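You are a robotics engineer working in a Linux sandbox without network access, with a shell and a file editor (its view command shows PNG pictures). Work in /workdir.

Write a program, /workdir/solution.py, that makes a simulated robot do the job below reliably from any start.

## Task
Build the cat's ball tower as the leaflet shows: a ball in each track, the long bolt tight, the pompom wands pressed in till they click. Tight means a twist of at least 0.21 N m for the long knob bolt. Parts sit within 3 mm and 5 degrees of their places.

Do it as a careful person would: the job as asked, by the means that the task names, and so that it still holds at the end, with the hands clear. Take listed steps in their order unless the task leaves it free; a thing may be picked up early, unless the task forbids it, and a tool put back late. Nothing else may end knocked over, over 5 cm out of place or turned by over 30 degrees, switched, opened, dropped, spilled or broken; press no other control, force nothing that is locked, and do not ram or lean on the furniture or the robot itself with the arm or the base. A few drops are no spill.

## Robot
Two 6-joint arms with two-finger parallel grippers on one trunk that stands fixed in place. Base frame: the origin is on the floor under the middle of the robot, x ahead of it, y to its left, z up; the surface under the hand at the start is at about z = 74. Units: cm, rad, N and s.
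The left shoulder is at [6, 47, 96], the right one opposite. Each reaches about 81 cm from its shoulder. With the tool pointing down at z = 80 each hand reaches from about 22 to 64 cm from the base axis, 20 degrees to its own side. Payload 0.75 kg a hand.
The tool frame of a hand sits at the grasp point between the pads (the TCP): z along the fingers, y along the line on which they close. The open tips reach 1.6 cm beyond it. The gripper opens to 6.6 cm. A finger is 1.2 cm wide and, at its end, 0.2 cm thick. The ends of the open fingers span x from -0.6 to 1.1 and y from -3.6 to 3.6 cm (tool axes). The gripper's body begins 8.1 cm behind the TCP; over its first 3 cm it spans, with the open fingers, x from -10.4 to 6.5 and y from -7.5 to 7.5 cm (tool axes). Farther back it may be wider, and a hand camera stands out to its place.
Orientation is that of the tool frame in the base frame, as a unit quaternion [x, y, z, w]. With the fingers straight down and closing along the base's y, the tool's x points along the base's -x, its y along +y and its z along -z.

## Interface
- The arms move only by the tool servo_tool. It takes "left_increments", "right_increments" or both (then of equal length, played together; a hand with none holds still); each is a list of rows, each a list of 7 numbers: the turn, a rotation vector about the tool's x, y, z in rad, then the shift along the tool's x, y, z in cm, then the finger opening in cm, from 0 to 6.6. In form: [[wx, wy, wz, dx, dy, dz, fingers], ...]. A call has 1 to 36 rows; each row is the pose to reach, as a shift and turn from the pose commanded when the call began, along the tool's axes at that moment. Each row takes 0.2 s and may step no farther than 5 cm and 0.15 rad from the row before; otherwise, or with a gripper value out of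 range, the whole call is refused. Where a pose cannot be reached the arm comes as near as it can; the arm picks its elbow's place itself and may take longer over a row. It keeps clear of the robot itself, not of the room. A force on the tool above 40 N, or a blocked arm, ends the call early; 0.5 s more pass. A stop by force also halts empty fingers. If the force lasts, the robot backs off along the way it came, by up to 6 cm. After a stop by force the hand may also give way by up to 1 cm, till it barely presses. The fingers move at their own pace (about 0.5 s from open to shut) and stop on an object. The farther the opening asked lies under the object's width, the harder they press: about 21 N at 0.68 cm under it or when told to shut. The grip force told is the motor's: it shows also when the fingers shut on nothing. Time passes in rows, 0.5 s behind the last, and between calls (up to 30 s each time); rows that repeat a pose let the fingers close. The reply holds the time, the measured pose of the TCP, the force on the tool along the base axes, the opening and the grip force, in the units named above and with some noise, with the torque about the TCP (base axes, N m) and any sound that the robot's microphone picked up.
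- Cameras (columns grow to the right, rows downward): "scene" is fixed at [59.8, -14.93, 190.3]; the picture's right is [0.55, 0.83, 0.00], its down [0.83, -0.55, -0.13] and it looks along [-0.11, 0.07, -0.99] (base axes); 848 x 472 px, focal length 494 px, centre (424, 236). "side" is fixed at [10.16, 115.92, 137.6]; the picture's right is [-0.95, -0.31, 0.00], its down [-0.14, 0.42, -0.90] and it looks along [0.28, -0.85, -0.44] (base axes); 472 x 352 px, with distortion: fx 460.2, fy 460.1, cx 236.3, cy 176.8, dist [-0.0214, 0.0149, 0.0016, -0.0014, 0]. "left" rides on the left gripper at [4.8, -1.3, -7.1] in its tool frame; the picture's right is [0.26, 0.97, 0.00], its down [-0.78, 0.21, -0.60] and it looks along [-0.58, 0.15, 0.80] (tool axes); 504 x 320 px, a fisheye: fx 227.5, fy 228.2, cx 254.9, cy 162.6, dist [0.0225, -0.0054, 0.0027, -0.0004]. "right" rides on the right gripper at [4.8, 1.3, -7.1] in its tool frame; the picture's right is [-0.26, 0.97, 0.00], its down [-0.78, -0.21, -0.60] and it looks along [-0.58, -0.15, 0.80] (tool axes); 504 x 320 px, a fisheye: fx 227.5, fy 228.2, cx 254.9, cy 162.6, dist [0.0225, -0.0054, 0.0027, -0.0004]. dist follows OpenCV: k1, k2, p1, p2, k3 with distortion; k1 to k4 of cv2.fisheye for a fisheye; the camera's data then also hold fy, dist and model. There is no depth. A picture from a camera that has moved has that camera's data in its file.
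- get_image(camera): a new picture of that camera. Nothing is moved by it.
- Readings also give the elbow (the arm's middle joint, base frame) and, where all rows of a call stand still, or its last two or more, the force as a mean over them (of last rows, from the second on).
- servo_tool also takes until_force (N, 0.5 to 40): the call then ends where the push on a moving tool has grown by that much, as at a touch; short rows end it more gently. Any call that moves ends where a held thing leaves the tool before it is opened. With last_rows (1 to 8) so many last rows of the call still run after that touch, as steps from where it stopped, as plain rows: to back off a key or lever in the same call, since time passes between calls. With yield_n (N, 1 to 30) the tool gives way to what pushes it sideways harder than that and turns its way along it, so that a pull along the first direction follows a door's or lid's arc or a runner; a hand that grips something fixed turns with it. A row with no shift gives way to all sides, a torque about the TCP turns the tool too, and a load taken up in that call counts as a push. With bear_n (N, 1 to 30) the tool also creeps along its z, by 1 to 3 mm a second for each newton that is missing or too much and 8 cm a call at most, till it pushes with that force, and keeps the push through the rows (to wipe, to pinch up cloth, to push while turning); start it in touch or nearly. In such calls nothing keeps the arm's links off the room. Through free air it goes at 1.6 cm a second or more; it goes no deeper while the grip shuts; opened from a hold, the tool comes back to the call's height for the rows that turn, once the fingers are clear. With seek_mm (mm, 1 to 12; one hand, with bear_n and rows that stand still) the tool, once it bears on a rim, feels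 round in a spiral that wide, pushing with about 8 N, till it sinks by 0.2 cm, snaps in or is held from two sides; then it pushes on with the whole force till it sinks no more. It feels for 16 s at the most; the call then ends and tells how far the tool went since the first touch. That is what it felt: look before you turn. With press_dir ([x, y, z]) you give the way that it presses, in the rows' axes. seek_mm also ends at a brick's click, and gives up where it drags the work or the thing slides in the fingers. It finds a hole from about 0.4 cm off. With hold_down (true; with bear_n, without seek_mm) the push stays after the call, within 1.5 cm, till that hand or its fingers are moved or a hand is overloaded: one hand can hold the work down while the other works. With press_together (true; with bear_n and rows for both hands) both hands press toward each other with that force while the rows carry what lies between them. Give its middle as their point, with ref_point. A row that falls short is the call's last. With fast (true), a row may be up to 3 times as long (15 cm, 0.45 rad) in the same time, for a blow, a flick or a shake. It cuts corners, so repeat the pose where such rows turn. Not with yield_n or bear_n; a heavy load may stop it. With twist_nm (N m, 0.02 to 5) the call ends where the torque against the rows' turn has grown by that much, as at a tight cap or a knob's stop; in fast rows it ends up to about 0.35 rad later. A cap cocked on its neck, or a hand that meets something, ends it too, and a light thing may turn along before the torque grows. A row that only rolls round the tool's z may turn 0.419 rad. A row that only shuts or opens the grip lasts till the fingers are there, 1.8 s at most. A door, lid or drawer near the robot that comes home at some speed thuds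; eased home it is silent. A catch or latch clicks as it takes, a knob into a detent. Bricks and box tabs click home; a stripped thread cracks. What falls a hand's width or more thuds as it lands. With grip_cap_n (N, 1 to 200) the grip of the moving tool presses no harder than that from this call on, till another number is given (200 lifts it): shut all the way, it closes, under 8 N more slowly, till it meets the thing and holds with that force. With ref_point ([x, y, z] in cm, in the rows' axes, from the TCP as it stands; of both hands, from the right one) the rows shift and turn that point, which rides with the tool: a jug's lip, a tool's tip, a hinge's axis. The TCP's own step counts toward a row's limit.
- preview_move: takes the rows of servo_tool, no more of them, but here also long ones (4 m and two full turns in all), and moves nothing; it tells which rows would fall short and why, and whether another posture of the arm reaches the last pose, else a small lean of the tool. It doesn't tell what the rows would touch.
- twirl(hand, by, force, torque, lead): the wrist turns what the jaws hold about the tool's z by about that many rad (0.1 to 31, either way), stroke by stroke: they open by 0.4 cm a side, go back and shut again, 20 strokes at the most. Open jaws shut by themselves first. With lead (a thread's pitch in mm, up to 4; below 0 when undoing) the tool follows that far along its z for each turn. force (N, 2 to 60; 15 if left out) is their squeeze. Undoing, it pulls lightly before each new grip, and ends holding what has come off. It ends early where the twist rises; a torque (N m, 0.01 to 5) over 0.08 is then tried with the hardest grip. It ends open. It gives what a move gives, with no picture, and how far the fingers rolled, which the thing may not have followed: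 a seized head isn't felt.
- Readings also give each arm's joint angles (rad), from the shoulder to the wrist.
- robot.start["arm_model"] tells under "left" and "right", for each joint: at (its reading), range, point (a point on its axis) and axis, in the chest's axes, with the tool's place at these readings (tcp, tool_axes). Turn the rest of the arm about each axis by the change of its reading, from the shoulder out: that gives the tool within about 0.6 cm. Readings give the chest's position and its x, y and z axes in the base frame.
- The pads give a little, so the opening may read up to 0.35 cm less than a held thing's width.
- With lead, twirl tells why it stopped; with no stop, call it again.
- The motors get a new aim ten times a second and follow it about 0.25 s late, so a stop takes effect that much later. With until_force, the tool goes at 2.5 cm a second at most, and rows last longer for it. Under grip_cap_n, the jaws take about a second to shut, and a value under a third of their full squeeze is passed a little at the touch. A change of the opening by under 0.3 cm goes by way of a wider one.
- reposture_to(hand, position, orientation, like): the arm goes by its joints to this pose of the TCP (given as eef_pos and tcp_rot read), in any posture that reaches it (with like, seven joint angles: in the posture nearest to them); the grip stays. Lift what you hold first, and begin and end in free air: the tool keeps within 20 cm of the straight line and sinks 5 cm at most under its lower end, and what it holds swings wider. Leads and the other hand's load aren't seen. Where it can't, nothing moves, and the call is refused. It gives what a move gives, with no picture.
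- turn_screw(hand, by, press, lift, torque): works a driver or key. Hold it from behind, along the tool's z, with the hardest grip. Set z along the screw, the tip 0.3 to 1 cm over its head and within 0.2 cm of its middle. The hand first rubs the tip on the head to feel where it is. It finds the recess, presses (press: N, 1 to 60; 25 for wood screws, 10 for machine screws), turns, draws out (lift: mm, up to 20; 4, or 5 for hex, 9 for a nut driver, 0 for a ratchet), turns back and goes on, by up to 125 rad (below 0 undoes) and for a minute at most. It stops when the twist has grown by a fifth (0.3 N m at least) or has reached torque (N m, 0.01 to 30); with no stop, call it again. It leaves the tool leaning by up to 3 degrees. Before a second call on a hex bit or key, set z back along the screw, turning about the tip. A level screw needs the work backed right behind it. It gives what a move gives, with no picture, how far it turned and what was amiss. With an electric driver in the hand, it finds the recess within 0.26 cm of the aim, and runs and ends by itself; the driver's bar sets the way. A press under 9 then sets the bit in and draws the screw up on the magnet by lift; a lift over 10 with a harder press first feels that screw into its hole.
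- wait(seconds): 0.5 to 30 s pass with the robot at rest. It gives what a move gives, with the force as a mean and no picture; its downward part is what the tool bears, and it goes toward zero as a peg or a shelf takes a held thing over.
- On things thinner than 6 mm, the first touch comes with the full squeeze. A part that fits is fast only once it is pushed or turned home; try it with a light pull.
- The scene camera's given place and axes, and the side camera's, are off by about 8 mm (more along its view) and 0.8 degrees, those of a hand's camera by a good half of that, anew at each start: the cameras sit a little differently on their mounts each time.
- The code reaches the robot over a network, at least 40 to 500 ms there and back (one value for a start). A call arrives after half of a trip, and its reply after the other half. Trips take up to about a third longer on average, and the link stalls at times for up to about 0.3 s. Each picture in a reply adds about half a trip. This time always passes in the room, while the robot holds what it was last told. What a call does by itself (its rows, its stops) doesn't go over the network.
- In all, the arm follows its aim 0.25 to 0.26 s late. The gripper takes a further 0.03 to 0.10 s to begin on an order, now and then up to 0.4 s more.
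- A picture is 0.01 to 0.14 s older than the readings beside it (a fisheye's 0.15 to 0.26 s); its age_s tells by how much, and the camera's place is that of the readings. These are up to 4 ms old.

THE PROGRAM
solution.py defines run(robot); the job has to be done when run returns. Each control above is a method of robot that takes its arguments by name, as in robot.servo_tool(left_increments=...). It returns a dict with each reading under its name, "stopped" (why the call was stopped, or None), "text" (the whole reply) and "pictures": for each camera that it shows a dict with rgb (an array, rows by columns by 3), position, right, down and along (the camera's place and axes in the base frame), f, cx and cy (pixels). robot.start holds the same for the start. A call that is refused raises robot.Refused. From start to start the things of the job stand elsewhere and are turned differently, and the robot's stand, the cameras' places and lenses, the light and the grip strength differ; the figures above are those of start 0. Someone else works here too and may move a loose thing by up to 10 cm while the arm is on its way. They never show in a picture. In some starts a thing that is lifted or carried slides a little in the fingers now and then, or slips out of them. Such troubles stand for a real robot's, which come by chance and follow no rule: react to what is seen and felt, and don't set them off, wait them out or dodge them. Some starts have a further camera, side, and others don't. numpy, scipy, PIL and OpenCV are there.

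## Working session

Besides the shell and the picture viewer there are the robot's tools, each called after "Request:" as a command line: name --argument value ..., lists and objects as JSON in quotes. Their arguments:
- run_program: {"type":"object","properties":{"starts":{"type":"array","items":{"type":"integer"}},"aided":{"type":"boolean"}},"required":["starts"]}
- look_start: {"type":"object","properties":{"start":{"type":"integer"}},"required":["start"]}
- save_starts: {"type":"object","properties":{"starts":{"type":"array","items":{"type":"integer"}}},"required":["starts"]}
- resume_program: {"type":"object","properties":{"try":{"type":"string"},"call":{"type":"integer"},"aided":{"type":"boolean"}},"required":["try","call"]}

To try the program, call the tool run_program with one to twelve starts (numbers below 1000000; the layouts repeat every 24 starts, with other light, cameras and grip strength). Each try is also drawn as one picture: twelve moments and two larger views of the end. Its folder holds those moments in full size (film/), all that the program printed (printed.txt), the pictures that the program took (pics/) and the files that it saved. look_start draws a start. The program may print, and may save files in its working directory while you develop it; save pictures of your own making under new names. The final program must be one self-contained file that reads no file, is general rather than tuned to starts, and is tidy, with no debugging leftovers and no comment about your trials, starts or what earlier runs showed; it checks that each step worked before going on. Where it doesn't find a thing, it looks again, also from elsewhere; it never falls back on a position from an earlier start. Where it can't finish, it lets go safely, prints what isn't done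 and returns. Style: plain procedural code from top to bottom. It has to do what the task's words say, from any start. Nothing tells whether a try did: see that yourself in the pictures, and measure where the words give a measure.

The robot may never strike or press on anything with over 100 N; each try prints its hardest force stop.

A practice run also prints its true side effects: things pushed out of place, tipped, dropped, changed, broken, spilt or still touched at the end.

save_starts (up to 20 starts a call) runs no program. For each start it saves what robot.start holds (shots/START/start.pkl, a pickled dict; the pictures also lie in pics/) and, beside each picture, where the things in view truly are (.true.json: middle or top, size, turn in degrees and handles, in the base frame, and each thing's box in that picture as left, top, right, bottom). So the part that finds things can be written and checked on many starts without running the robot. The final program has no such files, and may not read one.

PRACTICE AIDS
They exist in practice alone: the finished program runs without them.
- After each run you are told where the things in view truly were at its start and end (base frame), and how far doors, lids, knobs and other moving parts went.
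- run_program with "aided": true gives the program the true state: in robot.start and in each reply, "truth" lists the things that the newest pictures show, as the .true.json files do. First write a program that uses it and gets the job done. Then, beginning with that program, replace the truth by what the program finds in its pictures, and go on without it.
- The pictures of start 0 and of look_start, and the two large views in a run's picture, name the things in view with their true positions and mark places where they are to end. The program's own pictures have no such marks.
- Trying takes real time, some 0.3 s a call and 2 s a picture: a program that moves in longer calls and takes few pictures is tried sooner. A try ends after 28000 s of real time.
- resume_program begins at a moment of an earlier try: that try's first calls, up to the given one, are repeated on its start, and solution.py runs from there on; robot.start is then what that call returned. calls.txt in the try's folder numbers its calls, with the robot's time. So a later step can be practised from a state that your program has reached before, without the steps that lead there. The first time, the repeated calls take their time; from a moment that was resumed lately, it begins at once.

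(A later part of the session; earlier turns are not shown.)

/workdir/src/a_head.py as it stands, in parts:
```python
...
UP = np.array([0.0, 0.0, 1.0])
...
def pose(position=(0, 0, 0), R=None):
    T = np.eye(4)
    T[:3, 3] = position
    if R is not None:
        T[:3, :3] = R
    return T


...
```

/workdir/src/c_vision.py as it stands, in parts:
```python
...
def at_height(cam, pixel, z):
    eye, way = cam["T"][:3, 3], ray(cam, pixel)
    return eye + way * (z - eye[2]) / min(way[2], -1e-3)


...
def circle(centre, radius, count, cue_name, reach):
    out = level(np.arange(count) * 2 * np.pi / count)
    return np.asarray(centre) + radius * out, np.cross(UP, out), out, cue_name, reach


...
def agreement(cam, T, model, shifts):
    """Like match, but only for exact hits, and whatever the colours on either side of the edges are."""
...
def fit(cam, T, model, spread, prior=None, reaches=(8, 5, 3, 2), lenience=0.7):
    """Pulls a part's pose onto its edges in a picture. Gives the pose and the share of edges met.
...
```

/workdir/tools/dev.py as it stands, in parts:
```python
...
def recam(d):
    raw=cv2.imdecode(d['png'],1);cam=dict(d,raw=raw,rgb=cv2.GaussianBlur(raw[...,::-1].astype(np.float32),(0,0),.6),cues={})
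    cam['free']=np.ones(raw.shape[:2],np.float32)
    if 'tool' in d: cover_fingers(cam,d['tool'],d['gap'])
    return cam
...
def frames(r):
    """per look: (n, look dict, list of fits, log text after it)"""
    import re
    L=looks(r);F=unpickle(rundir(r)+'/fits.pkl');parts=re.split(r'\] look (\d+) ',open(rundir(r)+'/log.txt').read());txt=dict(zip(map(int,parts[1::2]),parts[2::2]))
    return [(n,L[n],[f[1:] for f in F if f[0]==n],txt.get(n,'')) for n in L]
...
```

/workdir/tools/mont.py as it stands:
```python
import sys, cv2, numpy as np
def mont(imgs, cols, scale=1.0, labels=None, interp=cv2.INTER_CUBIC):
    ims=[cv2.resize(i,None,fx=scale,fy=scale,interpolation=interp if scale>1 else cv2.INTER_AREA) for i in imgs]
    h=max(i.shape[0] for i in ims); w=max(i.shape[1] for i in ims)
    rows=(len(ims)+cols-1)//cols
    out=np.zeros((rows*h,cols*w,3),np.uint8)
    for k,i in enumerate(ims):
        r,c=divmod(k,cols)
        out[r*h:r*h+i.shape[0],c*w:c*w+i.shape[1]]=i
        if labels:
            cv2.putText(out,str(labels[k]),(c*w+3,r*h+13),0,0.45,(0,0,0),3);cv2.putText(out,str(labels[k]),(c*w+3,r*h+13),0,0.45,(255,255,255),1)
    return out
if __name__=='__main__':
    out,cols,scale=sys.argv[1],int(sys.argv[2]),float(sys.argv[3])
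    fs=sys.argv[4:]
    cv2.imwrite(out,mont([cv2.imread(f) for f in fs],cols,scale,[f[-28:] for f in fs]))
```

View /workdir/v/a.png

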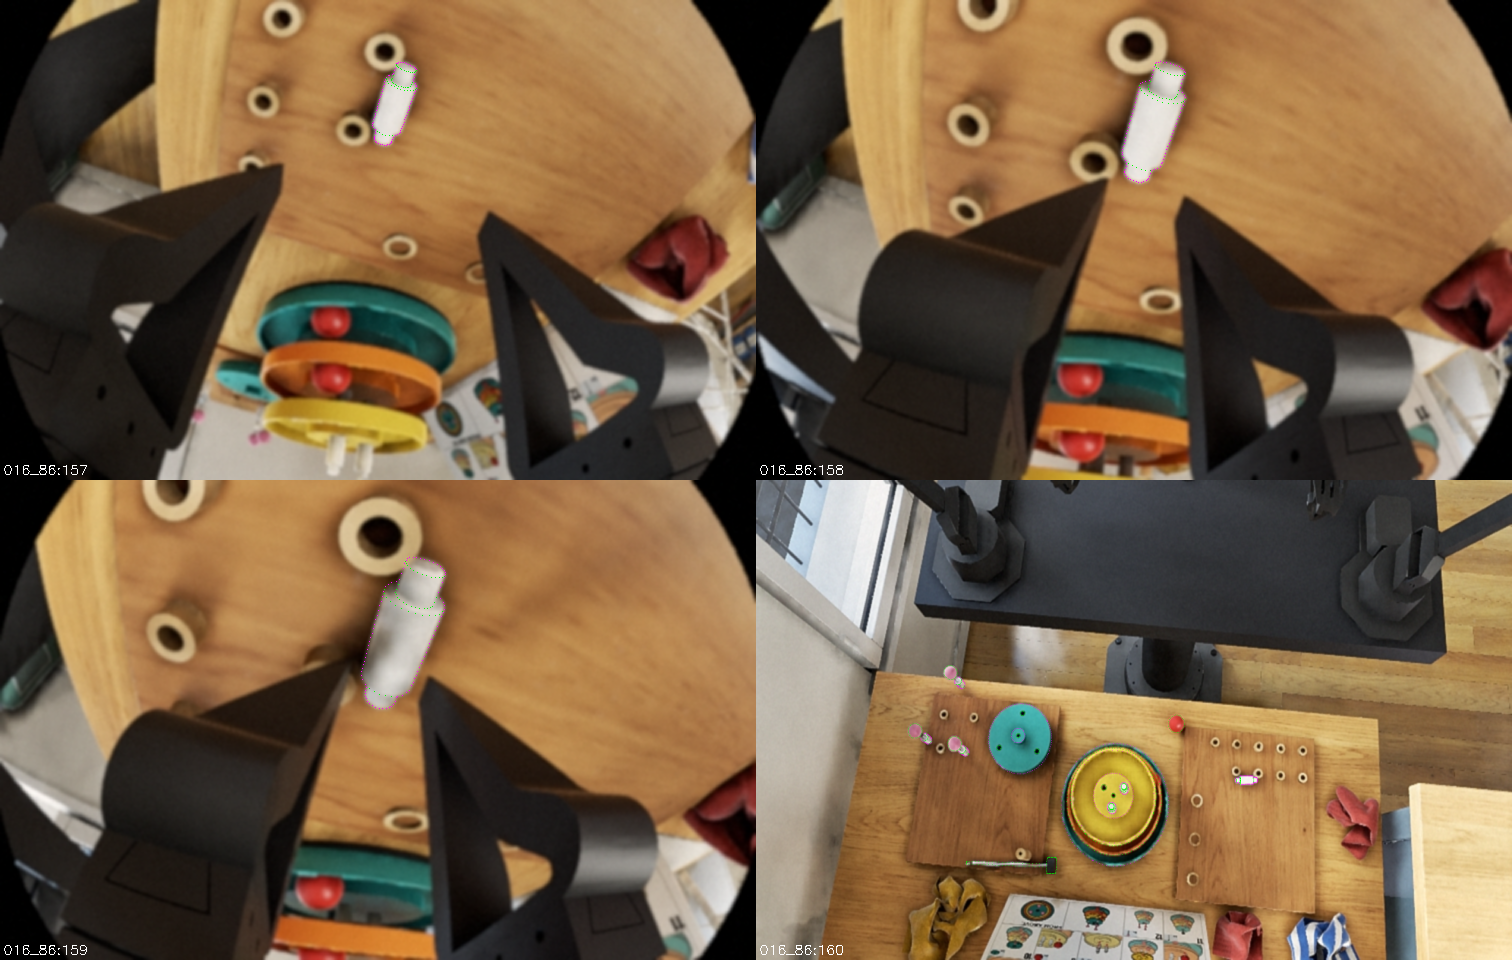

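```bash
cd /workdir && cat tools/dev.py | head -80; grep -n "TROUBLE\|pick post\|survey" runs/016_start86/log.txt | tail -32
```

```text
import sys; sys.path.insert(0,'/workdir/tools')
import pickle,glob,os,json,time
for f in sorted(glob.glob('/workdir/src/[a-w]_*.py')): exec(compile(open(f).read(),f,'exec'))
from mont import mont
np.set_printoptions(precision=2,suppress=True,linewidth=200)
def draw(cam,items,s=1.0,mask=True,text=None):
    im=np.clip(cam['rgb'][...,::-1],0,255).astype(np.uint8).copy()
    if mask:
        e=cv2.morphologyEx((cam['free']>.5).astype(np.uint8),cv2.MORPH_GRADIENT,np.ones((2,2),np.uint8))>0; im[e]=(255,80,0)
    im=cv2.resize(im,None,fx=s,fy=s,interpolation=cv2.INTER_CUBIC)
    for T,model in items:
        for e in edges_for(cam,T,model):
            for u in project(cam,apply(T,e[0])):
                if np.abs(u).max()<3000: cv2.circle(im,tuple(np.round((u+.5)*s-.5).astype(int)),int(s>1.9),(255,0,255) if e[3] in('white','teal','bright') else (0,255,0),-1)
    if text: cv2.putText(im,text,(3,im.shape[0]-6),0,.45,(255,255,255),1)
    return im
def unpickle(f):
    out=[]
    if not os.path.exists(f): return out
    with open(f,'rb') as F:
        while True:
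            try: out.append(pickle.load(F))
            except Exception: return out
def rundir(r): return r if os.path.isdir(r) else sorted(glob.glob('/workdir/runs/'+r.replace('_','_start')))[0]
def recam(d):
    raw=cv2.imdecode(d['png'],1);cam=dict(d,raw=raw,rgb=cv2.GaussianBlur(raw[...,::-1].astype(np.float32),(0,0),.6),cues={})
    cam['free']=np.ones(raw.shape[:2],np.float32)
    if 'tool' in d: cover_fingers(cam,d['tool'],d['gap'])
    return cam
def looks(r): return {d['n']:d for d in unpickle(rundir(r)+'/looks.pkl')}
ARMS['left']['shoulder']=np.array([6.01,46.99,96.01]);ARMS['right']['shoulder']=np.array([6.01,-47.01,96.01])
def note(*a,**k): pass
keep_fit=keep_look=note_part=note
def set_built(b):
    WORLD['things']=[];WORLD['tower']=np.eye(4)
    for k,p in b: add_to_tower(k,p)
def frames(r):
    """per look: (n, look dict, list of fits, log text after it)"""
    import re
    L=looks(r);F=unpickle(rundir(r)+'/fits.pkl');parts=re.split(r'\] look (\d+) ',open(rundir(r)+'/log.txt').read());txt=dict(zip(map(int,parts[1::2]),parts[2::2]))
    return [(n,L[n],[f[1:] for f in F if f[0]==n],txt.get(n,'')) for n in L]
def load_state(r,tag=None):
    S=unpickle(rundir(r)+'/states.pkl');s=S[0] if tag is None else [s for s in S if s[2]==tag][0]
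    for h in HANDS: ARMS[h].update(s[3][h])
    WORLD.update(s[4]);WORLD['things']=[t for t in WORLD['things'] if t['kind'] in SHAPES];return s
630:[498 678s] TROUBLE the fingers do not get to the post 
633:[503 686s] survey {'base': [], 'wide': [], 'narrow': [], 'roof': [87], 'ball': [86], 'wand': [93, 93, 90], 'bolt': [86], 'post': [93, 93, 91]} 1
634:[503 686s] pick post left [32.61 23.8  76.79] 5.84 lean 12.0 z 1.1 
703:[552 766s] survey {'base': [], 'wide': [], 'narrow': [], 'roof': [87], 'ball': [89], 'wand': [93, 93, 88], 'bolt': [87], 'post': [93, 91]} 1
704:[552 766s] pick post left [35.51 41.1  76.76] 4.02 lean 45.0 z 0.8 
752:[589 817s] survey {'base': [], 'wide': [], 'narrow': [], 'roof': [87], 'ball': [86], 'wand': [93, 93, 88], 'bolt': [86], 'post': [91]} 1
753:[589 817s] pick post left [44.44 19.19 75.19] 11.79 lean 90.0 z -1.05 lying
767:[598 831s] TROUBLE the fingers do not get to the post 
770:[603 839s] survey {'base': [], 'wide': [], 'narrow': [], 'roof': [87], 'ball': [86], 'wand': [93, 93, 88], 'bolt': [86], 'post': [90]} 2
771:[603 839s] pick post left [45.13 18.44 75.24] 17.27 lean 75.0 z 1.05 lying
785:[613 854s] TROUBLE the fingers do not get to the post 
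788:[618 862s] survey {'base': [], 'wide': [], 'narrow': [], 'roof': [87], 'ball': [86], 'wand': [93, 93, 88], 'bolt': [86], 'post': [77]} 0
790:[618 862s] pick post left [ 72.26 -13.61  76.74] 100.0 lean 
794:[620 869s] TROUBLE the post is not where it was seen 
797:[623 875s] survey {'base': [], 'wide': [], 'narrow': [], 'roof': [87], 'ball': [86], 'wand': [93, 93, 89], 'bolt': [86], 'post': [74]} 0
799:[623 875s] pick post left [ 72.27 -13.68  76.77] 106.0 lean 
804:[625 882s] TROUBLE the post is not where it was seen 
807:[629 890s] survey {'base': [], 'wide': [], 'narrow': [], 'roof': [87], 'ball': [86], 'wand': [93, 93, 89], 'bolt': [86], 'post': [88]} 1
808:[629 890s] pick post left [45.32 18.11 75.12] 23.89 lean 75.0 z -1.05 lying
822:[639 905s] TROUBLE the fingers do not get to the post 
825:[643 912s] survey {'base': [], 'wide': [], 'narrow': [], 'roof': [87], 'ball': [85], 'wand': [93, 93, 89], 'bolt': [86], 'post': [74]} 0
827:[643 912s] pick post left [ 72.29 -13.86  76.77] 112.0 lean 
832:[645 919s] TROUBLE the post is not where it was seen 
835:[648 925s] survey {'base': [], 'wide': [], 'narrow': [], 'roof': [87], 'ball': [86], 'wand': [93, 93, 88], 'bolt': [86], 'post': [90]} 0
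836:[648 925s] pick post left [45.35 17.85 75.19] 30.81 lean 90.0 z -1.05 lying
850:[658 948s] TROUBLE the fingers do not get to the post 
853:[662 955s] survey {'base': [], 'wide': [], 'narrow': [], 'roof': [87], 'ball': [85], 'wand': [93, 93, 89], 'bolt': [86], 'post': []} 0
854:[662 955s] pick post right [ 54.88 -19.24  88.42] -28.87 lean 31.0 z 0.8 
860:[664 962s] TROUBLE the post is not where it was seen 
863:[667 968s] survey {'base': [], 'wide': [], 'narrow': [], 'roof': [87], 'ball': [86], 'wand': [93, 93, 89], 'bolt': [86], 'post': []} 0
864:[667 968s] pick post right [ 64.57 -28.98  76.82] 3.93 lean 23.0 z 0.8 
870:[669 976s] TROUBLE the post is not where it was seen 
```

```bash
cd /workdir && sed -n 1,140p src/c_vision.py
```

```text
# ---------------------------------------------------------------- cameras

def project(cam, points):
    x, y, z = np.moveaxis((np.asarray(points, float) - cam["T"][:3, 3]) @ cam["T"][:3, :3], -1, 0)
    if cam["model"] == "fisheye":
        r = np.maximum(np.hypot(x, y), 1e-9)
        t = np.arctan2(r, z)
        k, s = cam["dist"], np.minimum(t * t, 3.0)
        scale = t * (1 + s * (k[0] + s * (k[1] + s * (k[2] + s * k[3])))) / r
        a, b = x * scale, y * scale
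    else:
        a, b = x / np.maximum(z, 1e-3), y / np.maximum(z, 1e-3)
        if cam["model"] == "radial":
            k1, k2, p1, p2, k3 = cam["dist"]
            s = a * a + b * b
            g = 1 + s * (k1 + s * (k2 + s * k3))
            a, b = a * g + 2 * p1 * a * b + p2 * (s + 2 * a * a), b * g + p1 * (s + 2 * b * b) + 2 * p2 * a * b
    K = cam["K"]
    return np.stack([K[0, 0] * a + K[0, 2], K[1, 1] * b + K[1, 2]], -1)


def ray(cam, pixel):
    undistort = cv2.fisheye.undistortPoints if cam["model"] == "fisheye" else cv2.undistortPoints
    a, b = undistort(np.array([[pixel]], float), cam["K"], cam["dist"])[0, 0]
    return cam["T"][:3, :3] @ unit([a, b, 1.0])


def at_height(cam, pixel, z):
    eye, way = cam["T"][:3, 3], ray(cam, pixel)
    return eye + way * (z - eye[2]) / min(way[2], -1e-3)


def camera(picture):
    axes = np.array([picture["right"], picture["down"], picture["along"]], float).T
    K = np.array([[picture["f"], 0, picture["cx"]], [0, picture.get("fy", picture["f"]), picture["cy"]], [0, 0, 1]], float)
    rgb = np.asarray(picture["rgb"]).astype(np.float32)
    return {"T": pose(picture["position"], Rotation.from_matrix(axes).as_matrix()), "K": K,
            "dist": np.array(picture.get("dist", np.zeros(5)), float), "model": picture.get("model"),
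            "rgb": cv2.GaussianBlur(rgb, (0, 0), 0.6), "free": np.ones(rgb.shape[:2], np.float32), "cues": {}}


def sample(image, pixels):
    pixels = np.asarray(pixels, np.float32)
    flat = pixels.reshape(-1, pixels.shape[-2], 2)
    values = cv2.remap(image, flat[..., 0], flat[..., 1], cv2.INTER_LINEAR)
    return values.reshape(pixels.shape[:-1] + image.shape[2:])


def cue(cam, name):
    """A picture that is higher on one kind of surface than beside it, by about 1 or more."""
    if name not in cam["cues"]:
        r, g, b = np.moveaxis(cam["rgb"], -1, 0)
        total = r + g + b + 25
        if name == "teal":
            value = np.clip((g - r) / total, -0.1, 0.2) / 0.12
        elif name == "orange":
            value = np.maximum(1.5 * r - g - 0.5 * b - 1.5 * np.maximum(r + b - 2.5 * g, 0), 0) / total ** 0.5 / 1.6
        elif name == "yellow":
            value = (2 * g - b - r) / total / 0.1
        elif name == "red":
            value = np.maximum(r - g - 1.5 * np.maximum(g - b, 0), 0) / total / 0.15
        elif name == "pink":
            value = np.minimum(r - g, 1.5 * (b - g) + 0.3 * (r - g)) / total / 0.1
        elif name == "white":
            value = np.minimum(np.minimum(r, g), b) / (total + 40) / 0.07
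        elif name == "steel":
            value = (cam["rgb"].min(2) + 10) / (cam["rgb"].max(2) + 30) / 0.2
        elif name == "dark":
            value = -np.log(cam["rgb"].max(2) + 40) / 0.45
        elif name == "bright":
            value = np.log(total) / 0.15
        else:
            value = 0 * total
        cam["cues"][name] = value.astype(np.float32)
    return cam["cues"][name]


# ---------------------------------------------------------------- outlines
# An outline is a list of edges (points, tangents, outward directions, cue, farthest search in cm).

COLOURS = {"base": "teal", "wide": "orange", "narrow": "yellow", "roof": "teal"}


def circle(centre, radius, count, cue_name, reach):
    out = level(np.arange(count) * 2 * np.pi / count)
    return np.asarray(centre) + radius * out, np.cross(UP, out), out, cue_name, reach


def sphere_edge(centre, radius, eye, cue_name):
    distance = length(eye - centre)
    toward = (eye - centre) / distance
    out = level(np.arange(32) * np.pi / 16) @ swing(UP, toward).T
    sine = min(radius / distance, 0.99)
    return centre + radius * (sine * toward + np.sqrt(1 - sine ** 2) * out), np.cross(toward, out), out, cue_name, radius


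def pierces(eye, points, cylinder, before=np.inf):
    """Which sight lines through the points meet the cylinder, up to so many times the point's distance."""
    radius, bottom, top = cylinder
    way = points - eye
    a = np.maximum((way[:, :2] ** 2).sum(1), 1e-12)
    b = way[:, :2] @ eye[:2]
    square = b * b - a * (eye[:2] @ eye[:2] - radius ** 2)
    root = np.sqrt(np.maximum(square, 0))
    rise = np.where(np.abs(way[:, 2]) < 1e-9, 1e-9, way[:, 2])
    ends = np.sort([(bottom - eye[2]) / rise, (top - eye[2]) / rise], 0)
    enter = np.maximum(np.maximum((-b - root) / a, ends[0]), 0)
    return (square > 0) & (enter < np.minimum(np.minimum((-b + root) / a, ends[1]), before))


def only(edge, keep):
    return edge[0][keep], edge[1][keep], edge[2][keep], edge[3], edge[4]


def cylinder_edges(cylinder, others, eye, cue_name):
    """One of a part's cylinders: its share of the part's contour, and its edges inside that contour."""
    radius, bottom, top = cylinder
    count = 96 if radius > 3 else 28
    out = level(np.arange(count) * 2 * np.pi / count)
    side_seen = out @ eye > radius
    pieces = []
    for z, sign in ((top, 1), (bottom, -1)):
        end_seen = sign * (eye[2] - z) > 0
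        rim = out[side_seen | end_seen]
        pieces.append((radius * rim + z * UP, np.cross(UP, rim), rim + sign * UP, (side_seen & end_seen)[side_seen | end_seen]))
    if length(eye[:2]) > radius:
        count = int(min(24, max(2, (top - bottom) / (0.6 if radius > 3 else 0.15))))
        heights = bottom + (top - bottom) * (np.arange(count)[:, None] + 0.5) / count
        for sign in (-1, 1):
            limb = np.tile(level(bearing(eye) + sign * np.arccos(radius / length(eye[:2]))), (count, 1))
            pieces.append((radius * limb + heights * UP, np.tile(UP, (count, 1)), limb, np.zeros(count, bool)))
    points, tangents, outward, inner = (np.concatenate(part) for part in zip(*pieces))
    seen = np.ones(len(points), bool)
    for other in others:
        if other is not cylinder:
            seen &= ~pierces(eye, points, other, 0.999)
            inner |= pierces(eye, points, other)
    return [only((points, tangents, outward, cue_name, min(radius, 1.5)), seen & ~inner),
            only((points, tangents, outward, "any", 0.12), seen & inner)]
```

```bash
cd /workdir && ls shots | head -30; python3 - <<'E'
import json,glob
for s in (14,9,21,4):
    f=sorted(glob.glob(f'/workdir/shots/{s}/pics/*scene*.true.json'))
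    if not f: print(s,'none'); continue
    d=json.load(open(f[0]))
    T=d if isinstance(d,list) else d.get('things',d)
    for t in T: print(s,{k:v for k,v in t.items() if k!='box'})
    print()
E
```

```text
0
1
10
11
12
13
14
15
16
17
18
19
2
20
21
22
23
3
4
5
6
7
8
9
14 {'name': 'ball tower base', 'centre': [52.5, -11.0, 75.4], 'size': [23.6, 23.6, 2.8], 'yaw': -90.0, 'tilt': 0, 'foot_top_z': [74.0, 76.8]}
14 {'name': 'wide ball track', 'centre': [58.4, 22.7, 75.9], 'size': [20.0, 20.0, 2.0], 'yaw': -90.0, 'tilt': 0, 'foot_top_z': [74.9, 76.9]}
14 {'name': 'narrow ball track', 'centre': [58.0, -46.3, 75.9], 'size': [17.2, 17.2, 2.0], 'yaw': -90.0, 'tilt': 0, 'foot_top_z': [74.9, 76.9]}
14 {'name': 'tower roof', 'centre': [41.5, -33.8, 76.7], 'size': [14.0, 14.0, 3.6], 'yaw': -90.0, 'tilt': 0, 'foot_top_z': [74.9, 78.5]}
14 {'name': 'tower post', 'centre': [45.5, 18.1, 75.7], 'size': [1.6, 1.6, 4.8], 'yaw': 6.0, 'tilt': 90, 'foot_top_z': [74.7, 76.7]}
14 {'name': 'tower post', 'centre': [36.6, -6.1, 76.4], 'size': [1.6, 1.6, 4.8], 'yaw': -132.0, 'tilt': 0, 'foot_top_z': [74.0, 78.8]}
14 {'name': 'tower post', 'centre': [32.7, 23.9, 76.4], 'size': [1.6, 1.6, 4.8], 'yaw': 56.0, 'tilt': 0, 'foot_top_z': [74.0, 78.8]}
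14 {'name': 'tower post', 'centre': [35.8, -10.5, 76.4], 'size': [1.6, 1.6, 4.8], 'yaw': 124.0, 'tilt': 0, 'foot_top_z': [74.0, 78.8]}
14 {'name': 'tower post', 'centre': [42.9, 5.3, 77.3], 'size': [1.6, 1.6, 4.8], 'yaw': -170.0, 'tilt': 0, 'foot_top_z': [74.9, 79.7]}
14 {'name': 'tower post', 'centre': [37.1, 22.5, 77.3], 'size': [1.6, 1.6, 4.8], 'yaw': 19.0, 'tilt': 0, 'foot_top_z': [74.9, 79.7]}
14 {'name': 'tower post', 'centre': [36.0, 40.8, 76.4], 'size': [1.6, 1.6, 4.8], 'yaw': -67.0, 'tilt': 0, 'foot_top_z': [74.0, 78.8]}
14 {'name': 'tower post', 'centre': [35.6, 14.5, 77.3], 'size': [1.6, 1.6, 4.8], 'yaw': 39.0, 'tilt': 0, 'foot_top_z': [74.9, 79.7]}
14 {'name': 'tower post', 'centre': [30.5, 11.3, 76.4], 'size': [1.6, 1.6, 4.8], 'yaw': -73.0, 'tilt': 0, 'foot_top_z': [74.0, 78.8]}
14 {'name': 'cat ball', 'centre': [35.2, 1.5, 75.8], 'size': [3.6, 3.6, 3.6], 'yaw': 16.0, 'tilt': 0, 'foot_top_z': [74.0, 77.6]}
14 {'name': 'cat ball', 'centre': [44.1, 10.3, 76.7], 'size': [3.6, 3.6, 3.6], 'yaw': 52.0, 'tilt': 0, 'foot_top_z': [74.9, 78.5]}
14 {'name': 'cat ball', 'centre': [60.8, 5.3, 76.7], 'size': [3.6, 3.6, 3.6], 'yaw': -84.0, 'tilt': 0, 'foot_top_z': [74.9, 78.5]}

9 {'name': 'ball tower base', 'centre': [52.5, -21.0, 75.4], 'size': [23.6, 23.6, 2.8], 'yaw': -90.0, 'tilt': 0, 'foot_top_z': [74.0, 76.8]}
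9 {'name': 'wide ball track', 'centre': [56.5, 12.8, 75.9], 'size': [20.0, 20.0, 2.0], 'yaw': -90.0, 'tilt': 0, 'foot_top_z': [74.9, 76.9]}
9 {'name': 'narrow ball track', 'centre': [58.0, -56.3, 75.9], 'size': [17.2, 17.2, 2.0], 'yaw': -90.0, 'tilt': 0, 'foot_top_z': [74.9, 76.9]}
9 {'name': 'tower roof', 'centre': [41.5, -43.8, 76.7], 'size': [14.0, 14.0, 3.6], 'yaw': -90.0, 'tilt': 0, 'foot_top_z': [74.9, 78.5]}
9 {'name': 'tower post', 'centre': [57.5, -1.8, 77.3], 'size': [1.6, 1.6, 4.8], 'yaw': -157.0, 'tilt': 0, 'foot_top_z': [74.9, 79.7]}
9 {'name': 'tower post', 'centre': [40.2, 5.7, 77.3], 'size': [1.6, 1.6, 4.8], 'yaw': -32.0, 'tilt': 0, 'foot_top_z': [74.9, 79.7]}
9 {'name': 'tower post', 'centre': [33.8, -1.4, 77.3], 'size': [1.6, 1.6, 4.8], 'yaw': 179.0, 'tilt': 0, 'foot_top_z': [74.9, 79.7]}
9 {'name': 'tower post', 'centre': [59.2, -8.8, 74.8], 'size': [1.6, 1.6, 4.8], 'yaw': 31.0, 'tilt': 90, 'foot_top_z': [73.8, 75.8]}
9 {'name': 'tower post', 'centre': [31.0, 11.4, 76.4], 'size': [1.6, 1.6, 4.8], 'yaw': 43.0, 'tilt': 0, 'foot_top_z': [74.0, 78.8]}
9 {'name': 'tower post', 'centre': [32.5, 18.7, 76.4], 'size': [1.6, 1.6, 4.8], 'yaw': -121.0, 'tilt': 0, 'foot_top_z': [74.0, 78.8]}
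9 {'name': 'tower post', 'centre': [38.2, 9.8, 77.3], 'size': [1.6, 1.6, 4.8], 'yaw': 106.0, 'tilt': 0, 'foot_top_z': [74.9, 79.7]}
9 {'name': 'tower post', 'centre': [38.7, 27.5, 76.4], 'size': [1.6, 1.6, 4.8], 'yaw': -84.0, 'tilt': 0, 'foot_top_z': [74.0, 78.8]}
9 {'name': 'tower post', 'centre': [39.7, 0.0, 77.3], 'size': [1.6, 1.6, 4.8], 'yaw': -58.0, 'tilt': 0, 'foot_top_z': [74.9, 79.7]}
9 {'name': 'cat ball', 'centre': [33.4, -10.4, 75.8], 'size': [3.6, 3.6, 3.6], 'yaw': 33.0, 'tilt': 0, 'foot_top_z': [74.0, 77.6]}
9 {'name': 'cat ball', 'centre': [52.3, -1.0, 76.7], 'size': [3.6, 3.6, 3.6], 'yaw': 134.0, 'tilt': 0, 'foot_top_z': [74.9, 78.5]}
9 {'name': 'cat ball', 'centre': [45.8, -4.6, 76.7], 'size': [3.6, 3.6, 3.6], 'yaw': -13.0, 'tilt': 0, 'foot_top_z': [74.9, 78.5]}

21 {'name': 'ball tower base', 'centre': [52.5, -16.0, 75.4], 'size': [23.6, 23.6, 2.8], 'yaw': -90.0, 'tilt': 0, 'foot_top_z': [74.0, 76.8]}
21 {'name': 'wide ball track', 'centre': [54.2, 16.1, 75.9], 'size': [20.0, 20.0, 2.0], 'yaw': 0.0, 'tilt': 0, 'foot_top_z': [74.9, 76.9]}
21 {'name': 'narrow ball track', 'centre': [58.0, -51.3, 75.9], 'size': [17.2, 17.2, 2.0], 'yaw': -90.0, 'tilt': 0, 'foot_top_z': [74.9, 76.9]}
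21 {'name': 'tower roof', 'centre': [41.5, -38.8, 76.7], 'size': [14.0, 14.0, 3.6], 'yaw': -90.0, 'tilt': 0, 'foot_top_z': [74.9, 78.5]}
21 {'name': 'tower post', 'centre': [43.0, 38.1, 76.4], 'size': [1.6, 1.6, 4.8], 'yaw': -9.0, 'tilt': 0, 'foot_top_z': [74.0, 78.8]}
21 {'name': 'tower post', 'centre': [42.0, 34.0, 76.4], 'size': [1.6, 1.6, 4.8], 'yaw': 34.0, 'tilt': 0, 'foot_top_z': [74.0, 78.8]}
21 {'name': 'tower post', 'centre': [44.4, 32.3, 74.8], 'size': [1.6, 1.6, 4.8], 'yaw': 31.0, 'tilt': 90, 'foot_top_z': [73.6, 75.9]}
21 {'name': 'tower post', 'centre': [40.7, 5.7, 77.3], 'size': [1.6, 1.6, 4.8], 'yaw': -9.0, 'tilt': 0, 'foot_top_z': [74.9, 79.7]}
21 {'name': 'tower post', 'centre': [37.6, 33.9, 76.4], 'size': [1.6, 1.6, 4.8], 'yaw': -60.0, 'tilt': 0, 'foot_top_z': [74.0, 78.8]}
21 {'name': 'tower post', 'centre': [31.1, 4.4, 74.8], 'size': [1.6, 1.6, 4.8], 'yaw': 155.0, 'tilt': 90, 'foot_top_z': [73.8, 75.8]}
21 {'name': 'tower post', 'centre': [69.3, 8.6, 76.4], 'size': [1.6, 1.6, 4.8], 'yaw': -112.0, 'tilt': 0, 'foot_top_z': [74.0, 78.8]}
21 {'name': 'tower post', 'centre': [32.1, 33.0, 76.4], 'size': [1.6, 1.6, 4.8], 'yaw': 126.0, 'tilt': 0, 'foot_top_z': [74.0, 78.8]}
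21 {'name': 'tower post', 'centre': [34.7, -7.9, 76.4], 'size': [1.6, 1.6, 4.8], 'yaw': -157.0, 'tilt': 0, 'foot_top_z': [74.0, 78.8]}
21 {'name': 'cat ball', 'centre': [62.4, -0.8, 76.7], 'size': [3.6, 3.6, 3.6], 'yaw': -8.0, 'tilt': 0, 'foot_top_z': [74.9, 78.5]}
21 {'name': 'cat ball', 'centre': [56.0, 2.3, 76.9], 'size': [3.6, 3.6, 3.6], 'yaw': 90.0, 'tilt': 0, 'foot_top_z': [75.1, 78.7]}
21 {'name': 'cat ball', 'centre': [31.8, 22.0, 75.8], 'size': [3.6, 3.6, 3.6], 'yaw': -91.0, 'tilt': 0, 'foot_top_z': [74.0, 77.6]}

4 {'name': 'ball tower base', 'centre': [46.3, -26.7, 75.4], 'size': [23.6, 23.6, 2.8], 'yaw': -88.0, 'tilt': 0, 'foot_top_z': [74.0, 76.8]}
4 {'name': 'wide ball track', 'centre': [51.5, 7.8, 75.9], 'size': [20.0, 20.0, 2.0], 'yaw': -90.0, 'tilt': 0, 'foot_top_z': [74.9, 76.9]}
4 {'name': 'narrow ball track', 'centre': [53.0, -61.3, 75.9], 'size': [17.2, 17.2, 2.0], 'yaw': -90.0, 'tilt': 0, 'foot_top_z': [74.9, 76.9]}
4 {'name': 'tower roof', 'centre': [36.5, -48.8, 76.7], 'size': [14.0, 14.0, 3.6], 'yaw': -90.0, 'tilt': 0, 'foot_top_z': [74.9, 78.5]}
4 {'name': 'tower post', 'centre': [29.0, 25.8, 76.4], 'size': [1.6, 1.6, 4.8], 'yaw': -11.0, 'tilt': 0, 'foot_top_z': [74.0, 78.8]}
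4 {'name': 'tower post', 'centre': [26.1, -13.9, 76.4], 'size': [1.6, 1.6, 4.8], 'yaw': 144.0, 'tilt': 0, 'foot_top_z': [74.0, 78.8]}
4 {'name': 'tower post', 'centre': [26.6, -5.7, 76.4], 'size': [1.6, 1.6, 4.8], 'yaw': 50.0, 'tilt': 0, 'foot_top_z': [74.0, 78.8]}
4 {'name': 'tower post', 'centre': [25.6, -0.4, 76.4], 'size': [1.6, 1.6, 4.8], 'yaw': -86.0, 'tilt': 0, 'foot_top_z': [74.0, 78.8]}
4 {'name': 'tower post', 'centre': [61.3, -15.3, 76.4], 'size': [1.6, 1.6, 4.8], 'yaw': 91.0, 'tilt': 0, 'foot_top_z': [74.0, 78.8]}
4 {'name': 'tower post', 'centre': [33.4, 14.2, 77.3], 'size': [1.6, 1.6, 4.8], 'yaw': -38.0, 'tilt': 0, 'foot_top_z': [74.9, 79.7]}
4 {'name': 'tower post', 'centre': [30.0, -20.6, 76.4], 'size': [1.6, 1.6, 4.8], 'yaw': -32.0, 'tilt': 0, 'foot_top_z': [74.0, 78.8]}
4 {'name': 'tower post', 'centre': [37.7, 24.4, 76.4], 'size': [1.6, 1.6, 4.8], 'yaw': -162.0, 'tilt': 0, 'foot_top_z': [74.0, 78.8]}
4 {'name': 'tower post', 'centre': [26.0, -24.2, 76.4], 'size': [1.6, 1.6, 4.8], 'yaw': 137.0, 'tilt': 0, 'foot_top_z': [74.0, 78.8]}
4 {'name': 'cat ball', 'centre': [40.9, -11.1, 76.7], 'size': [3.6, 3.6, 3.6], 'yaw': -93.0, 'tilt': 0, 'foot_top_z': [74.9, 78.5]}
4 {'name': 'cat ball', 'centre': [40.1, 3.5, 76.7], 'size': [3.6, 3.6, 3.6], 'yaw': 143.0, 'tilt': 86, 'foot_top_z': [74.6, 78.8]}
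4 {'name': 'cat ball', 'centre': [42.8, -5.0, 76.7], 'size': [3.6, 3.6, 3.6], 'yaw': 9.0, 'tilt': 35, 'foot_top_z': [73.8, 79.6]}
```

```bash
cd /workdir && sed -n 140,423p src/c_vision.py
```

```text
def hole_places(kind):
    return level(np.arange(3) * 2 * np.pi / 3) * (-WAND_RING if kind == "roof" else POST_RING)


def outline(kind, eye, holes=()):
    """The edges that a part shows to an eye, both in the part's own frame."""
    shape = SHAPES[kind]
    if kind == "ball":
        return [sphere_edge(np.zeros(3), BALL, eye, "red")]
    if kind == "post":
        return [edge for cylinder in shape for edge in cylinder_edges(cylinder, shape, eye, "white")]
    if kind == "wand":
        pompom = sphere_edge(POMPOM_HEIGHT * UP, POMPOM, eye, "pink")
        return [edge for cylinder in shape[:2] for edge in cylinder_edges(cylinder, shape, eye, "white")] + [pompom]
    if kind == "bolt":
        return [cylinder_edges(cylinder, shape, eye, name)[0] for cylinder, name in zip(shape, ("steel", "dark"))]
    if kind == "shaft":
        return [cylinder_edges(cylinder, SHAPES["bolt"], eye, "steel")[0] for cylinder in shape]
    if kind == "thread":
        return cylinder_edges(shape[0], SHAPES["bolt"], eye, "steel")[:1] + outline("bolt", eye)
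    if kind == "knob":
        return cylinder_edges(shape[0], [], eye, "dark")
    if kind == "tube":
        return cylinder_edges(shape[0], [], eye, "bright") + [circle(0 * UP, 0.38, 10, "dark", 0.4)]
    radius, bottom, _ = shape[0]
    edges = cylinder_edges((radius, bottom + BEVEL, -BEVEL), shape[1:], eye, COLOURS[kind])[:1]
    if kind == "roof":
        radius, _, top = shape[1]
        edges += [circle(top * UP, radius, 28, "bright", 0.5), circle((top - 0.05) * UP, 0.38, 10, "dark", 0.4)]
    else:
        points, tangents, outward, *rest = circle(0 * UP, radius - RIM, 48, "bright", 0.2)
        edges += [circle(0 * UP, HUB[kind], 64, "bright", 0.8), circle(-0.05 * UP, 0.38, 10, "dark", 0.4),
                  (points, tangents, -outward, *rest)]
    return edges + [circle(hole_places(kind)[i] - 0.05 * UP, 0.52, 12, "dark", 0.5) for i in holes]


def in_picture(cam, T, edge):
    """An edge's pixels, its outward normals there and the pixels per cm."""
    pixels = project(cam, apply(T, edge[0]))
    along = unit(project(cam, apply(T, edge[0] + 0.01 * edge[1])) - pixels)
    sight = edge[0] - apply(inverse(T), cam["T"][:3, 3])
    across = unit(np.cross(edge[1], sight))
    across *= np.sign((across * edge[2]).sum(1))[:, None]
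    normals = np.stack([along[:, 1], -along[:, 0]], 1)
    scale = ((project(cam, apply(T, edge[0] + 0.01 * across)) - pixels) * normals).sum(1) / 0.01
    return pixels, normals * np.sign(scale)[:, None], np.abs(scale)


def edges_for(cam, T, model):
    return [edge for edge in model(apply(inverse(T), cam["T"][:3, 3])) if len(edge[0])]


def match(cam, T, model, shifts, width):
    """How well the outline sits on the picture, from -1 to 1, for each of these shifts of the part."""
    total, seen, count = 0.0, 0.0, 0
    for edge in edges_for(cam, T, model):
        if edge[3] == "any":
            continue
        if len(shifts) > 200:
            edge = only(edge, slice(None, None, 2))
        _, normals, scale = in_picture(cam, T, edge)
        offset = normals * np.clip(scale * min(width, 0.6 * edge[4]), 1.3, 7)[:, None]
        pixels = project(cam, apply(T, edge[0]) + shifts[:, None])
        image = cue(cam, edge[3])
        free = (sample(cam["free"], pixels + offset) > 0.99) & (sample(cam["free"], pixels - offset) > 0.99)
        total = total + (free * np.clip(sample(image, pixels - offset) - sample(image, pixels + offset), -1, 1)).sum(1)
        seen = seen + free.sum(1)
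        count += len(normals)
    return total / (seen + 0.1 * count + 1e-9)


def grid(span, step, heights=(0.0,)):
    line = np.arange(-round(span / step), round(span / step) + 1) * step
    return np.stack(np.meshgrid(line, line, heights), -1).reshape(-1, 3)


def search(cam, T, model, span, step, heights=(0.0,)):
    shifts = grid(span, step, heights)
    return shifted(T, shifts[match(cam, T, model, shifts, step).argmax()])


def edge_strength(cam, pixels, normals):
    """How steeply the colour changes along these normals, and how surely, from 0 to 1, an edge runs across them."""
    if "slopes" not in cam["cues"]:
        gamma = cam.get("gamma", 1.0)
        light = 140 / gamma * (cam["rgb"] / 140) ** gamma
        colour = cv2.GaussianBlur(light, (0, 0), 0.6) @ np.float32([[0.33, 1.2, 0.4], [0.33, -1.2, 0.4], [0.33, 0, -0.8]])
        cam["cues"]["slopes"] = [cv2.Scharr(colour, cv2.CV_32F, *order, scale=1 / 32) for order in ((1, 0), (0, 1))]
    across, down = (sample(image, pixels) for image in cam["cues"]["slopes"])
    x, y = normals[..., :1], normals[..., 1:]
    steep = length(across * x + down * y)
    return steep, np.clip((1.2 * steep - 1.5 * length(down * x - across * y)) / (steep + 1.5), 0, 1)


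def agreement(cam, T, model, shifts):
    """Like match, but only for exact hits, and whatever the colours on either side of the edges are."""
    total, seen = 0.0, 10.0
    for edge in edges_for(cam, T, model):
        pixels = project(cam, apply(T, edge[0]) + shifts[:, None])
        steep, straight = edge_strength(cam, pixels, in_picture(cam, T, edge)[1])
        free = sample(cam["free"], pixels) > 0.99
        total, seen = total + (free * straight * steep / (steep + 5)).sum(1), seen + free.sum(1)
    return total / seen


def find_edges(cam, T, model, reach, lenience):
    """For each outline point in view: the point, the pixel where its edge is, the normal and the edge's clearness.

    An edge that runs the right way but lacks the expected colours counts as much as the lenience says.
    """
    found = []
    steps = np.arange(-reach - 1.5, reach + 1.51, 0.5)
    for edge in edges_for(cam, T, model):
        if edge[3] == "any" and not lenience:
            continue
        pixels, normals, scale = in_picture(cam, T, edge)
        line = pixels[:, None] + normals[:, None] * steps[:, None]
        inner, outer = line - 1.5 * normals[:, None], line + 1.5 * normals[:, None]
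        free = (sample(cam["free"], inner) > 0.99) & (sample(cam["free"], outer) > 0.99)
        steep, straight = edge_strength(cam, line, normals[:, None])
        steep = ndimage.gaussian_filter1d(steep, 0.8, axis=1)
        image = cue(cam, edge[3])
        coloured = np.clip((sample(image, inner) - sample(image, outer)) * 2 - 0.3, 0, 1)
        clearness = straight * np.maximum(coloured, lenience) if lenience else coloured
        clearness = clearness * free * (steep == ndimage.maximum_filter1d(steep, 7, axis=1))
        clearness *= np.abs(steps) <= np.clip(scale * edge[4], 1.5, reach)[:, None]
        best = (clearness * (steep + 1) ** 0.2 * (1 - 0.35 * (steps / reach) ** 2))[:, 1:-1].argmax(1) + 1
        rows = np.arange(len(best))
        before, top, after = (steep[rows, best + k] for k in (-1, 0, 1))
        between_steps = np.clip(0.25 * (after - before) / np.maximum(2 * top - before - after, 1e-6), -0.25, 0.25)
        hit = line[rows, best] + normals * between_steps[:, None]
        expected = np.full(len(rows), 0.5 if edge[3] == "any" else 1.0)
        found.append([part[free[:, len(steps) // 2]] for part in (edge[0], hit, normals, clearness[rows, best], expected)])
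    return [np.concatenate(part) for part in zip(*found)]


def fit(cam, T, model, spread, prior=None, reaches=(8, 5, 3, 2), lenience=0.7):
    """Pulls a part's pose onto its edges in a picture. Gives the pose and the share of edges met.

    The spread says how far the pose may stray from the prior: six deviations, or the inverse of their covariance.
    """
    prior = T if prior is None else prior
    stiffness = np.diag(1 / np.asarray(spread, float) ** 2) if np.ndim(spread) == 1 else spread
    for reach in reaches:
        points, hits, normals, clearness, expected = find_edges(cam, T, model, reach, lenience)
        if len(points) < 8:
            return T, 0.0
        for softness in (2.0, 1.3, 1.0, 1.0):
            world = apply(T, points)
            pixels = project(cam, world)
            miss = ((pixels - hits) * normals).sum(1)
            slope = ((project(cam, world + 0.01 * np.eye(3)[:, None]) - pixels) * normals).sum(2).T / 0.01
            jacobian = np.hstack([slope, np.cross(world - T[:3, 3], slope)])
            weight = clearness / (1 + (miss / ((0.4 + 0.25 * reach) * softness)) ** 2) ** 2 / (0.5 * reach) ** 2
            pull = stiffness @ step_to(prior, T) + jacobian.T @ (weight * miss)
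            T = nudged(T, -np.linalg.solve(stiffness + jacobian.T @ (weight[:, None] * jacobian), pull))
    met = np.minimum(clearness * (1 + lenience), 1) * (np.abs(miss) < 1.2)
    return T, float(met.sum() / (expected.sum() + 3))


def best_of(*fits):
    return max(fits, key=lambda pair: pair[1])


def turn_to_holes(cam, T, kind):
    """Turns a disc's pose about its axis, by 60 degrees at most, onto the holes in the picture."""
    angles = np.arange(-60, 60, 2) * DEG
    patch = np.vstack([0 * UP, 0.3 * level(np.arange(6) * np.pi / 3)])
    places = (hole_places(kind)[:, None] + patch).reshape(-1, 3)
    pixels = project(cam, apply(T, np.array([places @ rot_z(a).T for a in angles])))
    dark, free = sample(cue(cam, "dark"), pixels), sample(cam["free"], pixels) > 0.99
    if not free.any():
        return T, 0.0
    score = ((dark - np.median(dark[free])) * free).mean(1)
    return T @ pose(R=rot_z(angles[score.argmax()])), float(score.max())


def fit_disc(cam, guess, kind, span):
    """A bare disc's pose from a rough guess."""
    def rings(eye):
        return outline(kind, eye)

    spread, best = [3, 3, 1.5, 5 * DEG, 5 * DEG, 1], (guess, 0.0)
    for step, height in ((0.5, 0), (1.0, 0), (0.5, -3), (0.5, 3)):
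        if best[1] < 0.7:
            rough = search(cam, guess, rings, span + abs(height) / 2, step, height + step * np.array([-2, 0, 2]))
            T, darkness = turn_to_holes(cam, fit(cam, rough, rings, spread, reaches=(10, 6, 4, 3))[0], kind)
            T, quality = fit(cam, T, lambda eye: outline(kind, eye, range(3)), spread, reaches=(4, 2, 2))
            best = best_of(best, (T, quality * (darkness > 0.25)))
    return best


# ---------------------------------------------------------------- the fingers in the hand's camera

def nominal_mount(hand):
    side = 1 if hand == "right" else -1
    axes = np.array([[-0.2559 * side, 0.9667, 0], [-0.7756, -0.2053 * side, -0.5969], [-0.577, -0.1528 * side, 0.8023]])
    return pose([4.83, 1.29 * side, -7.07], Rotation.from_matrix(axes.T).as_matrix())


def finger_edges(gap):
    corners = [((-2.16, 0.55, -3.76), (-0.25, 0.02, 1.6), (-1, -1, 0), 16),
               ((-0.25, 0.02, 1.6), (0.75, 0.02, 1.6), (0, -1, 1), 6),
               ((0.75, 0.2, 1.6), (1.64, 2.05, -2.76), (1, 1, 0), 12)]
    edges = []
    for side in (-1, 1):
        for start, end, outward, count in corners:
            mirror, way = np.array([1, side, 1]), np.subtract(end, start)
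            points = start + way * np.linspace(0, 1, count + 2)[1:-1, None] + [0, gap / 2, 0]
            edges.append((points * mirror, np.tile(unit(way) * mirror, (count, 1)),
                          np.tile(outward * mirror, (count, 1)), "dark", 0.5))
    return edges


def find_mount(cam, hand, gap):
    """Where the camera really sits on the hand, from where it sees the fingers."""
    cam = dict(cam, T=nominal_mount(hand))
    edges = finger_edges(gap)
    T = search(cam, np.eye(4), lambda eye: edges, 1.5, 0.15, np.arange(-1.5, 1.81, 0.15))
    return inverse(fit(cam, T, lambda eye: edges, [1, 1, 1] + [0.3 * DEG] * 3)[0]) @ cam["T"]


def cover(cam, points, margin=2):
    """Marks as hidden what lies behind the convex hull of these points."""
    hull = cv2.convexHull(np.round(np.clip(project(cam, points), -3000, 3000)).astype(np.int32))
    cv2.fillConvexPoly(cam["free"], hull, 0.0)
    if margin:
        cv2.polylines(cam["free"], [hull], True, 0.0, 2 * margin)


def cover_spheres(cam, spheres, margin):
    eye = cam["T"][:3, 3]
    for *centre, radius in spheres:
        if unit(centre - eye) @ cam["T"][:3, 2] > 0.2:
            cover(cam, sphere_edge(np.array(centre), radius + margin, eye, "")[0], 0)


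def cover_part(cam, kind, T, margin=2):
    for radius, bottom, top in SHAPES[kind]:
        heights = np.linspace(bottom, top, 2 + int((top - bottom) / 3.5))
        rings = [apply(T, circle(z * UP, radius, 48, "", 0)[0]) for z in heights]
        for lower, upper in zip(rings, rings[1:]):
            cover(cam, np.vstack([lower, upper]), margin)


def cover_arm(cam, hand, margin):
    tool, gap = ARMS[hand]["tool"], ARMS[hand]["gap"]
    cover_spheres(cam, np.vstack([placed(tool, hand_spheres(gap)), link_spheres(hand, tool)]), margin)


def cover_fingers(cam, tool, gap):
    for side in (-1, 1):
        rings = [[(x, side * (gap / 2 + y), z) for x in np.linspace(x0, x1, 4) for y in np.linspace(y0, y1, 3)]
                 for z, x0, x1, y0, y1 in FINGER]
        for near, far in zip(rings, rings[1:]):
            cover(cam, apply(tool, near + far), 1)
    rows, columns = np.indices(cam["free"].shape)
    cam["free"][np.hypot(columns - cam["K"][0, 2], rows - cam["K"][1, 2]) > 1.085 * cam["K"][0, 0]] = 0


def look(robot, hand):
    arm = ARMS[hand]
    cam = camera(listen(robot.get_image(camera=hand))["pictures"][hand])
    arm["tool"] = pose(arm["tool"][:3, 3], arm["tilt"] @ (cam["T"] @ inverse(nominal_mount(hand)))[:3, :3])
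    cam["T"] = arm["tool"] @ arm["mount"]
    cover_fingers(cam, arm["tool"], arm["gap"])
    keep_look(cam, hand)  # dev
    return cam


def level_hand(hand, cam, T):
    """Corrects a hand's tilt, and its picture's, by a disc in it that lies level. Gives that disc's corrected pose."""
    arm, turn = ARMS[hand], swing(T[:3, 2], UP)
    T = inverse(cam["T"]) @ T
    arm["tilt"] = turn @ arm["tilt"]
    for name in ("tool", "command"):
        arm[name] = pose(arm[name][:3, 3], turn @ arm[name][:3, :3])
    cam["T"] = arm["tool"] @ arm["mount"]
    note("  tilt", hand, rotvec(arm["tilt"]) / DEG)  # dev
    return cam["T"] @ T
```

```bash
cd /workdir && cat > tools/t.py <<'E'
from dev import *
F={n:(d,f) for n,d,f,t in frames('016_86')}
obs={157:[(256,34),(234.7,86.7)],158:[(254,30),(224.7,108)],159:[(252.7,37.3)]}
for n,px in obs.items():
    d,f=F[n];cam=recam(d);post=[x for x in f if x[0]=='post'][-1];T=post[1]
    print(n,'post',T[:3,3],T[:3,2],post[2],'eye',cam['T'][:3,3])
    for p in px:
        for h in (0.8,1.0,1.2,1.4,1.6):
            c=at_height(cam,p,T[2,3]-.81+h);best=[]
            for r in np.arange(.7,1.2,.02):
                m=lambda eye:[circle(0*UP,r,40,'bright',.3)]
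                Tc,q=fit(cam,pose(c),m,[1,1,1e-3,1e-4,1e-4,1e-4],reaches=(4,3,2))
                best.append((agreement(cam,Tc,m,np.zeros((1,3)))[0],r,Tc[:3,3]-T[:3,3]))
            b=max(best,key=lambda b:b[0]);print('  ',p,h,round(b[0],2),round(b[1],2),b[2])
E
python3 tools/t.py
```

```text
157 post [45.94 17.82 76.55] [ 0.12 -0.99 -0.04] 0.7712783548974435 eye [43.24 26.03 93.16]
   (256, 34) 0.8 0.61 0.92 [-1.56  2.63 -0.01]
   (256, 34) 1.0 0.61 0.9 [-1.59  2.7   0.19]
   (256, 34) 1.2 0.61 0.9 [-1.59  2.76  0.39]
   (256, 34) 1.4 0.61 0.88 [-1.61  2.84  0.59]
   (256, 34) 1.6 0.61 0.86 [-1.63  2.91  0.79]
   (234.7, 86.7) 0.8 0.62 0.96 [-1.49 -2.43 -0.01]
   (234.7, 86.7) 1.0 0.62 0.94 [-1.5  -2.3   0.19]
   (234.7, 86.7) 1.2 0.62 0.92 [-1.52 -2.18  0.39]
   (234.7, 86.7) 1.4 0.62 0.92 [-1.53 -2.04  0.59]
   (234.7, 86.7) 1.6 0.62 0.9 [-1.55 -1.92  0.79]
158 post [45.85 18.2  76.26] [ 0.13 -0.99 -0.02] 0.7897066273689534 eye [43.7  24.11 87.33]
   (254, 30) 0.8 0.63 0.94 [-1.58  2.61 -0.01]
   (254, 30) 1.0 0.63 0.92 [-1.59  2.68  0.19]
   (254, 30) 1.2 0.63 0.9 [-1.6   2.74  0.39]
   (254, 30) 1.4 0.63 0.88 [-1.61  2.81  0.59]
   (254, 30) 1.6 0.63 0.88 [-1.61  2.85  0.79]
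   (224.7, 108) 0.8 0.59 0.98 [-1.49 -2.45 -0.01]
   (224.7, 108) 1.0 0.59 0.96 [-1.51 -2.3   0.19]
   (224.7, 108) 1.2 0.59 0.96 [-1.52 -2.16  0.39]
   (224.7, 108) 1.4 0.59 0.94 [-1.53 -2.01  0.59]
   (224.7, 108) 1.6 0.59 0.92 [-1.54 -1.86  0.79]
159 post [45.85 18.38 76.06] [ 0.13 -0.99  0.01] 0.8042083595444314 eye [43.69 23.73 83.89]
   (252.7, 37.3) 0.8 0.63 0.96 [-1.6   2.6  -0.01]
   (252.7, 37.3) 1.0 0.63 0.94 [-1.61  2.67  0.19]
   (252.7, 37.3) 1.2 0.63 0.9 [-1.63  2.75  0.39]
   (252.7, 37.3) 1.4 0.63 0.88 [-1.65  2.82  0.59]
   (252.7, 37.3) 1.6 0.63 0.86 [-1.66  2.88  0.79]
```

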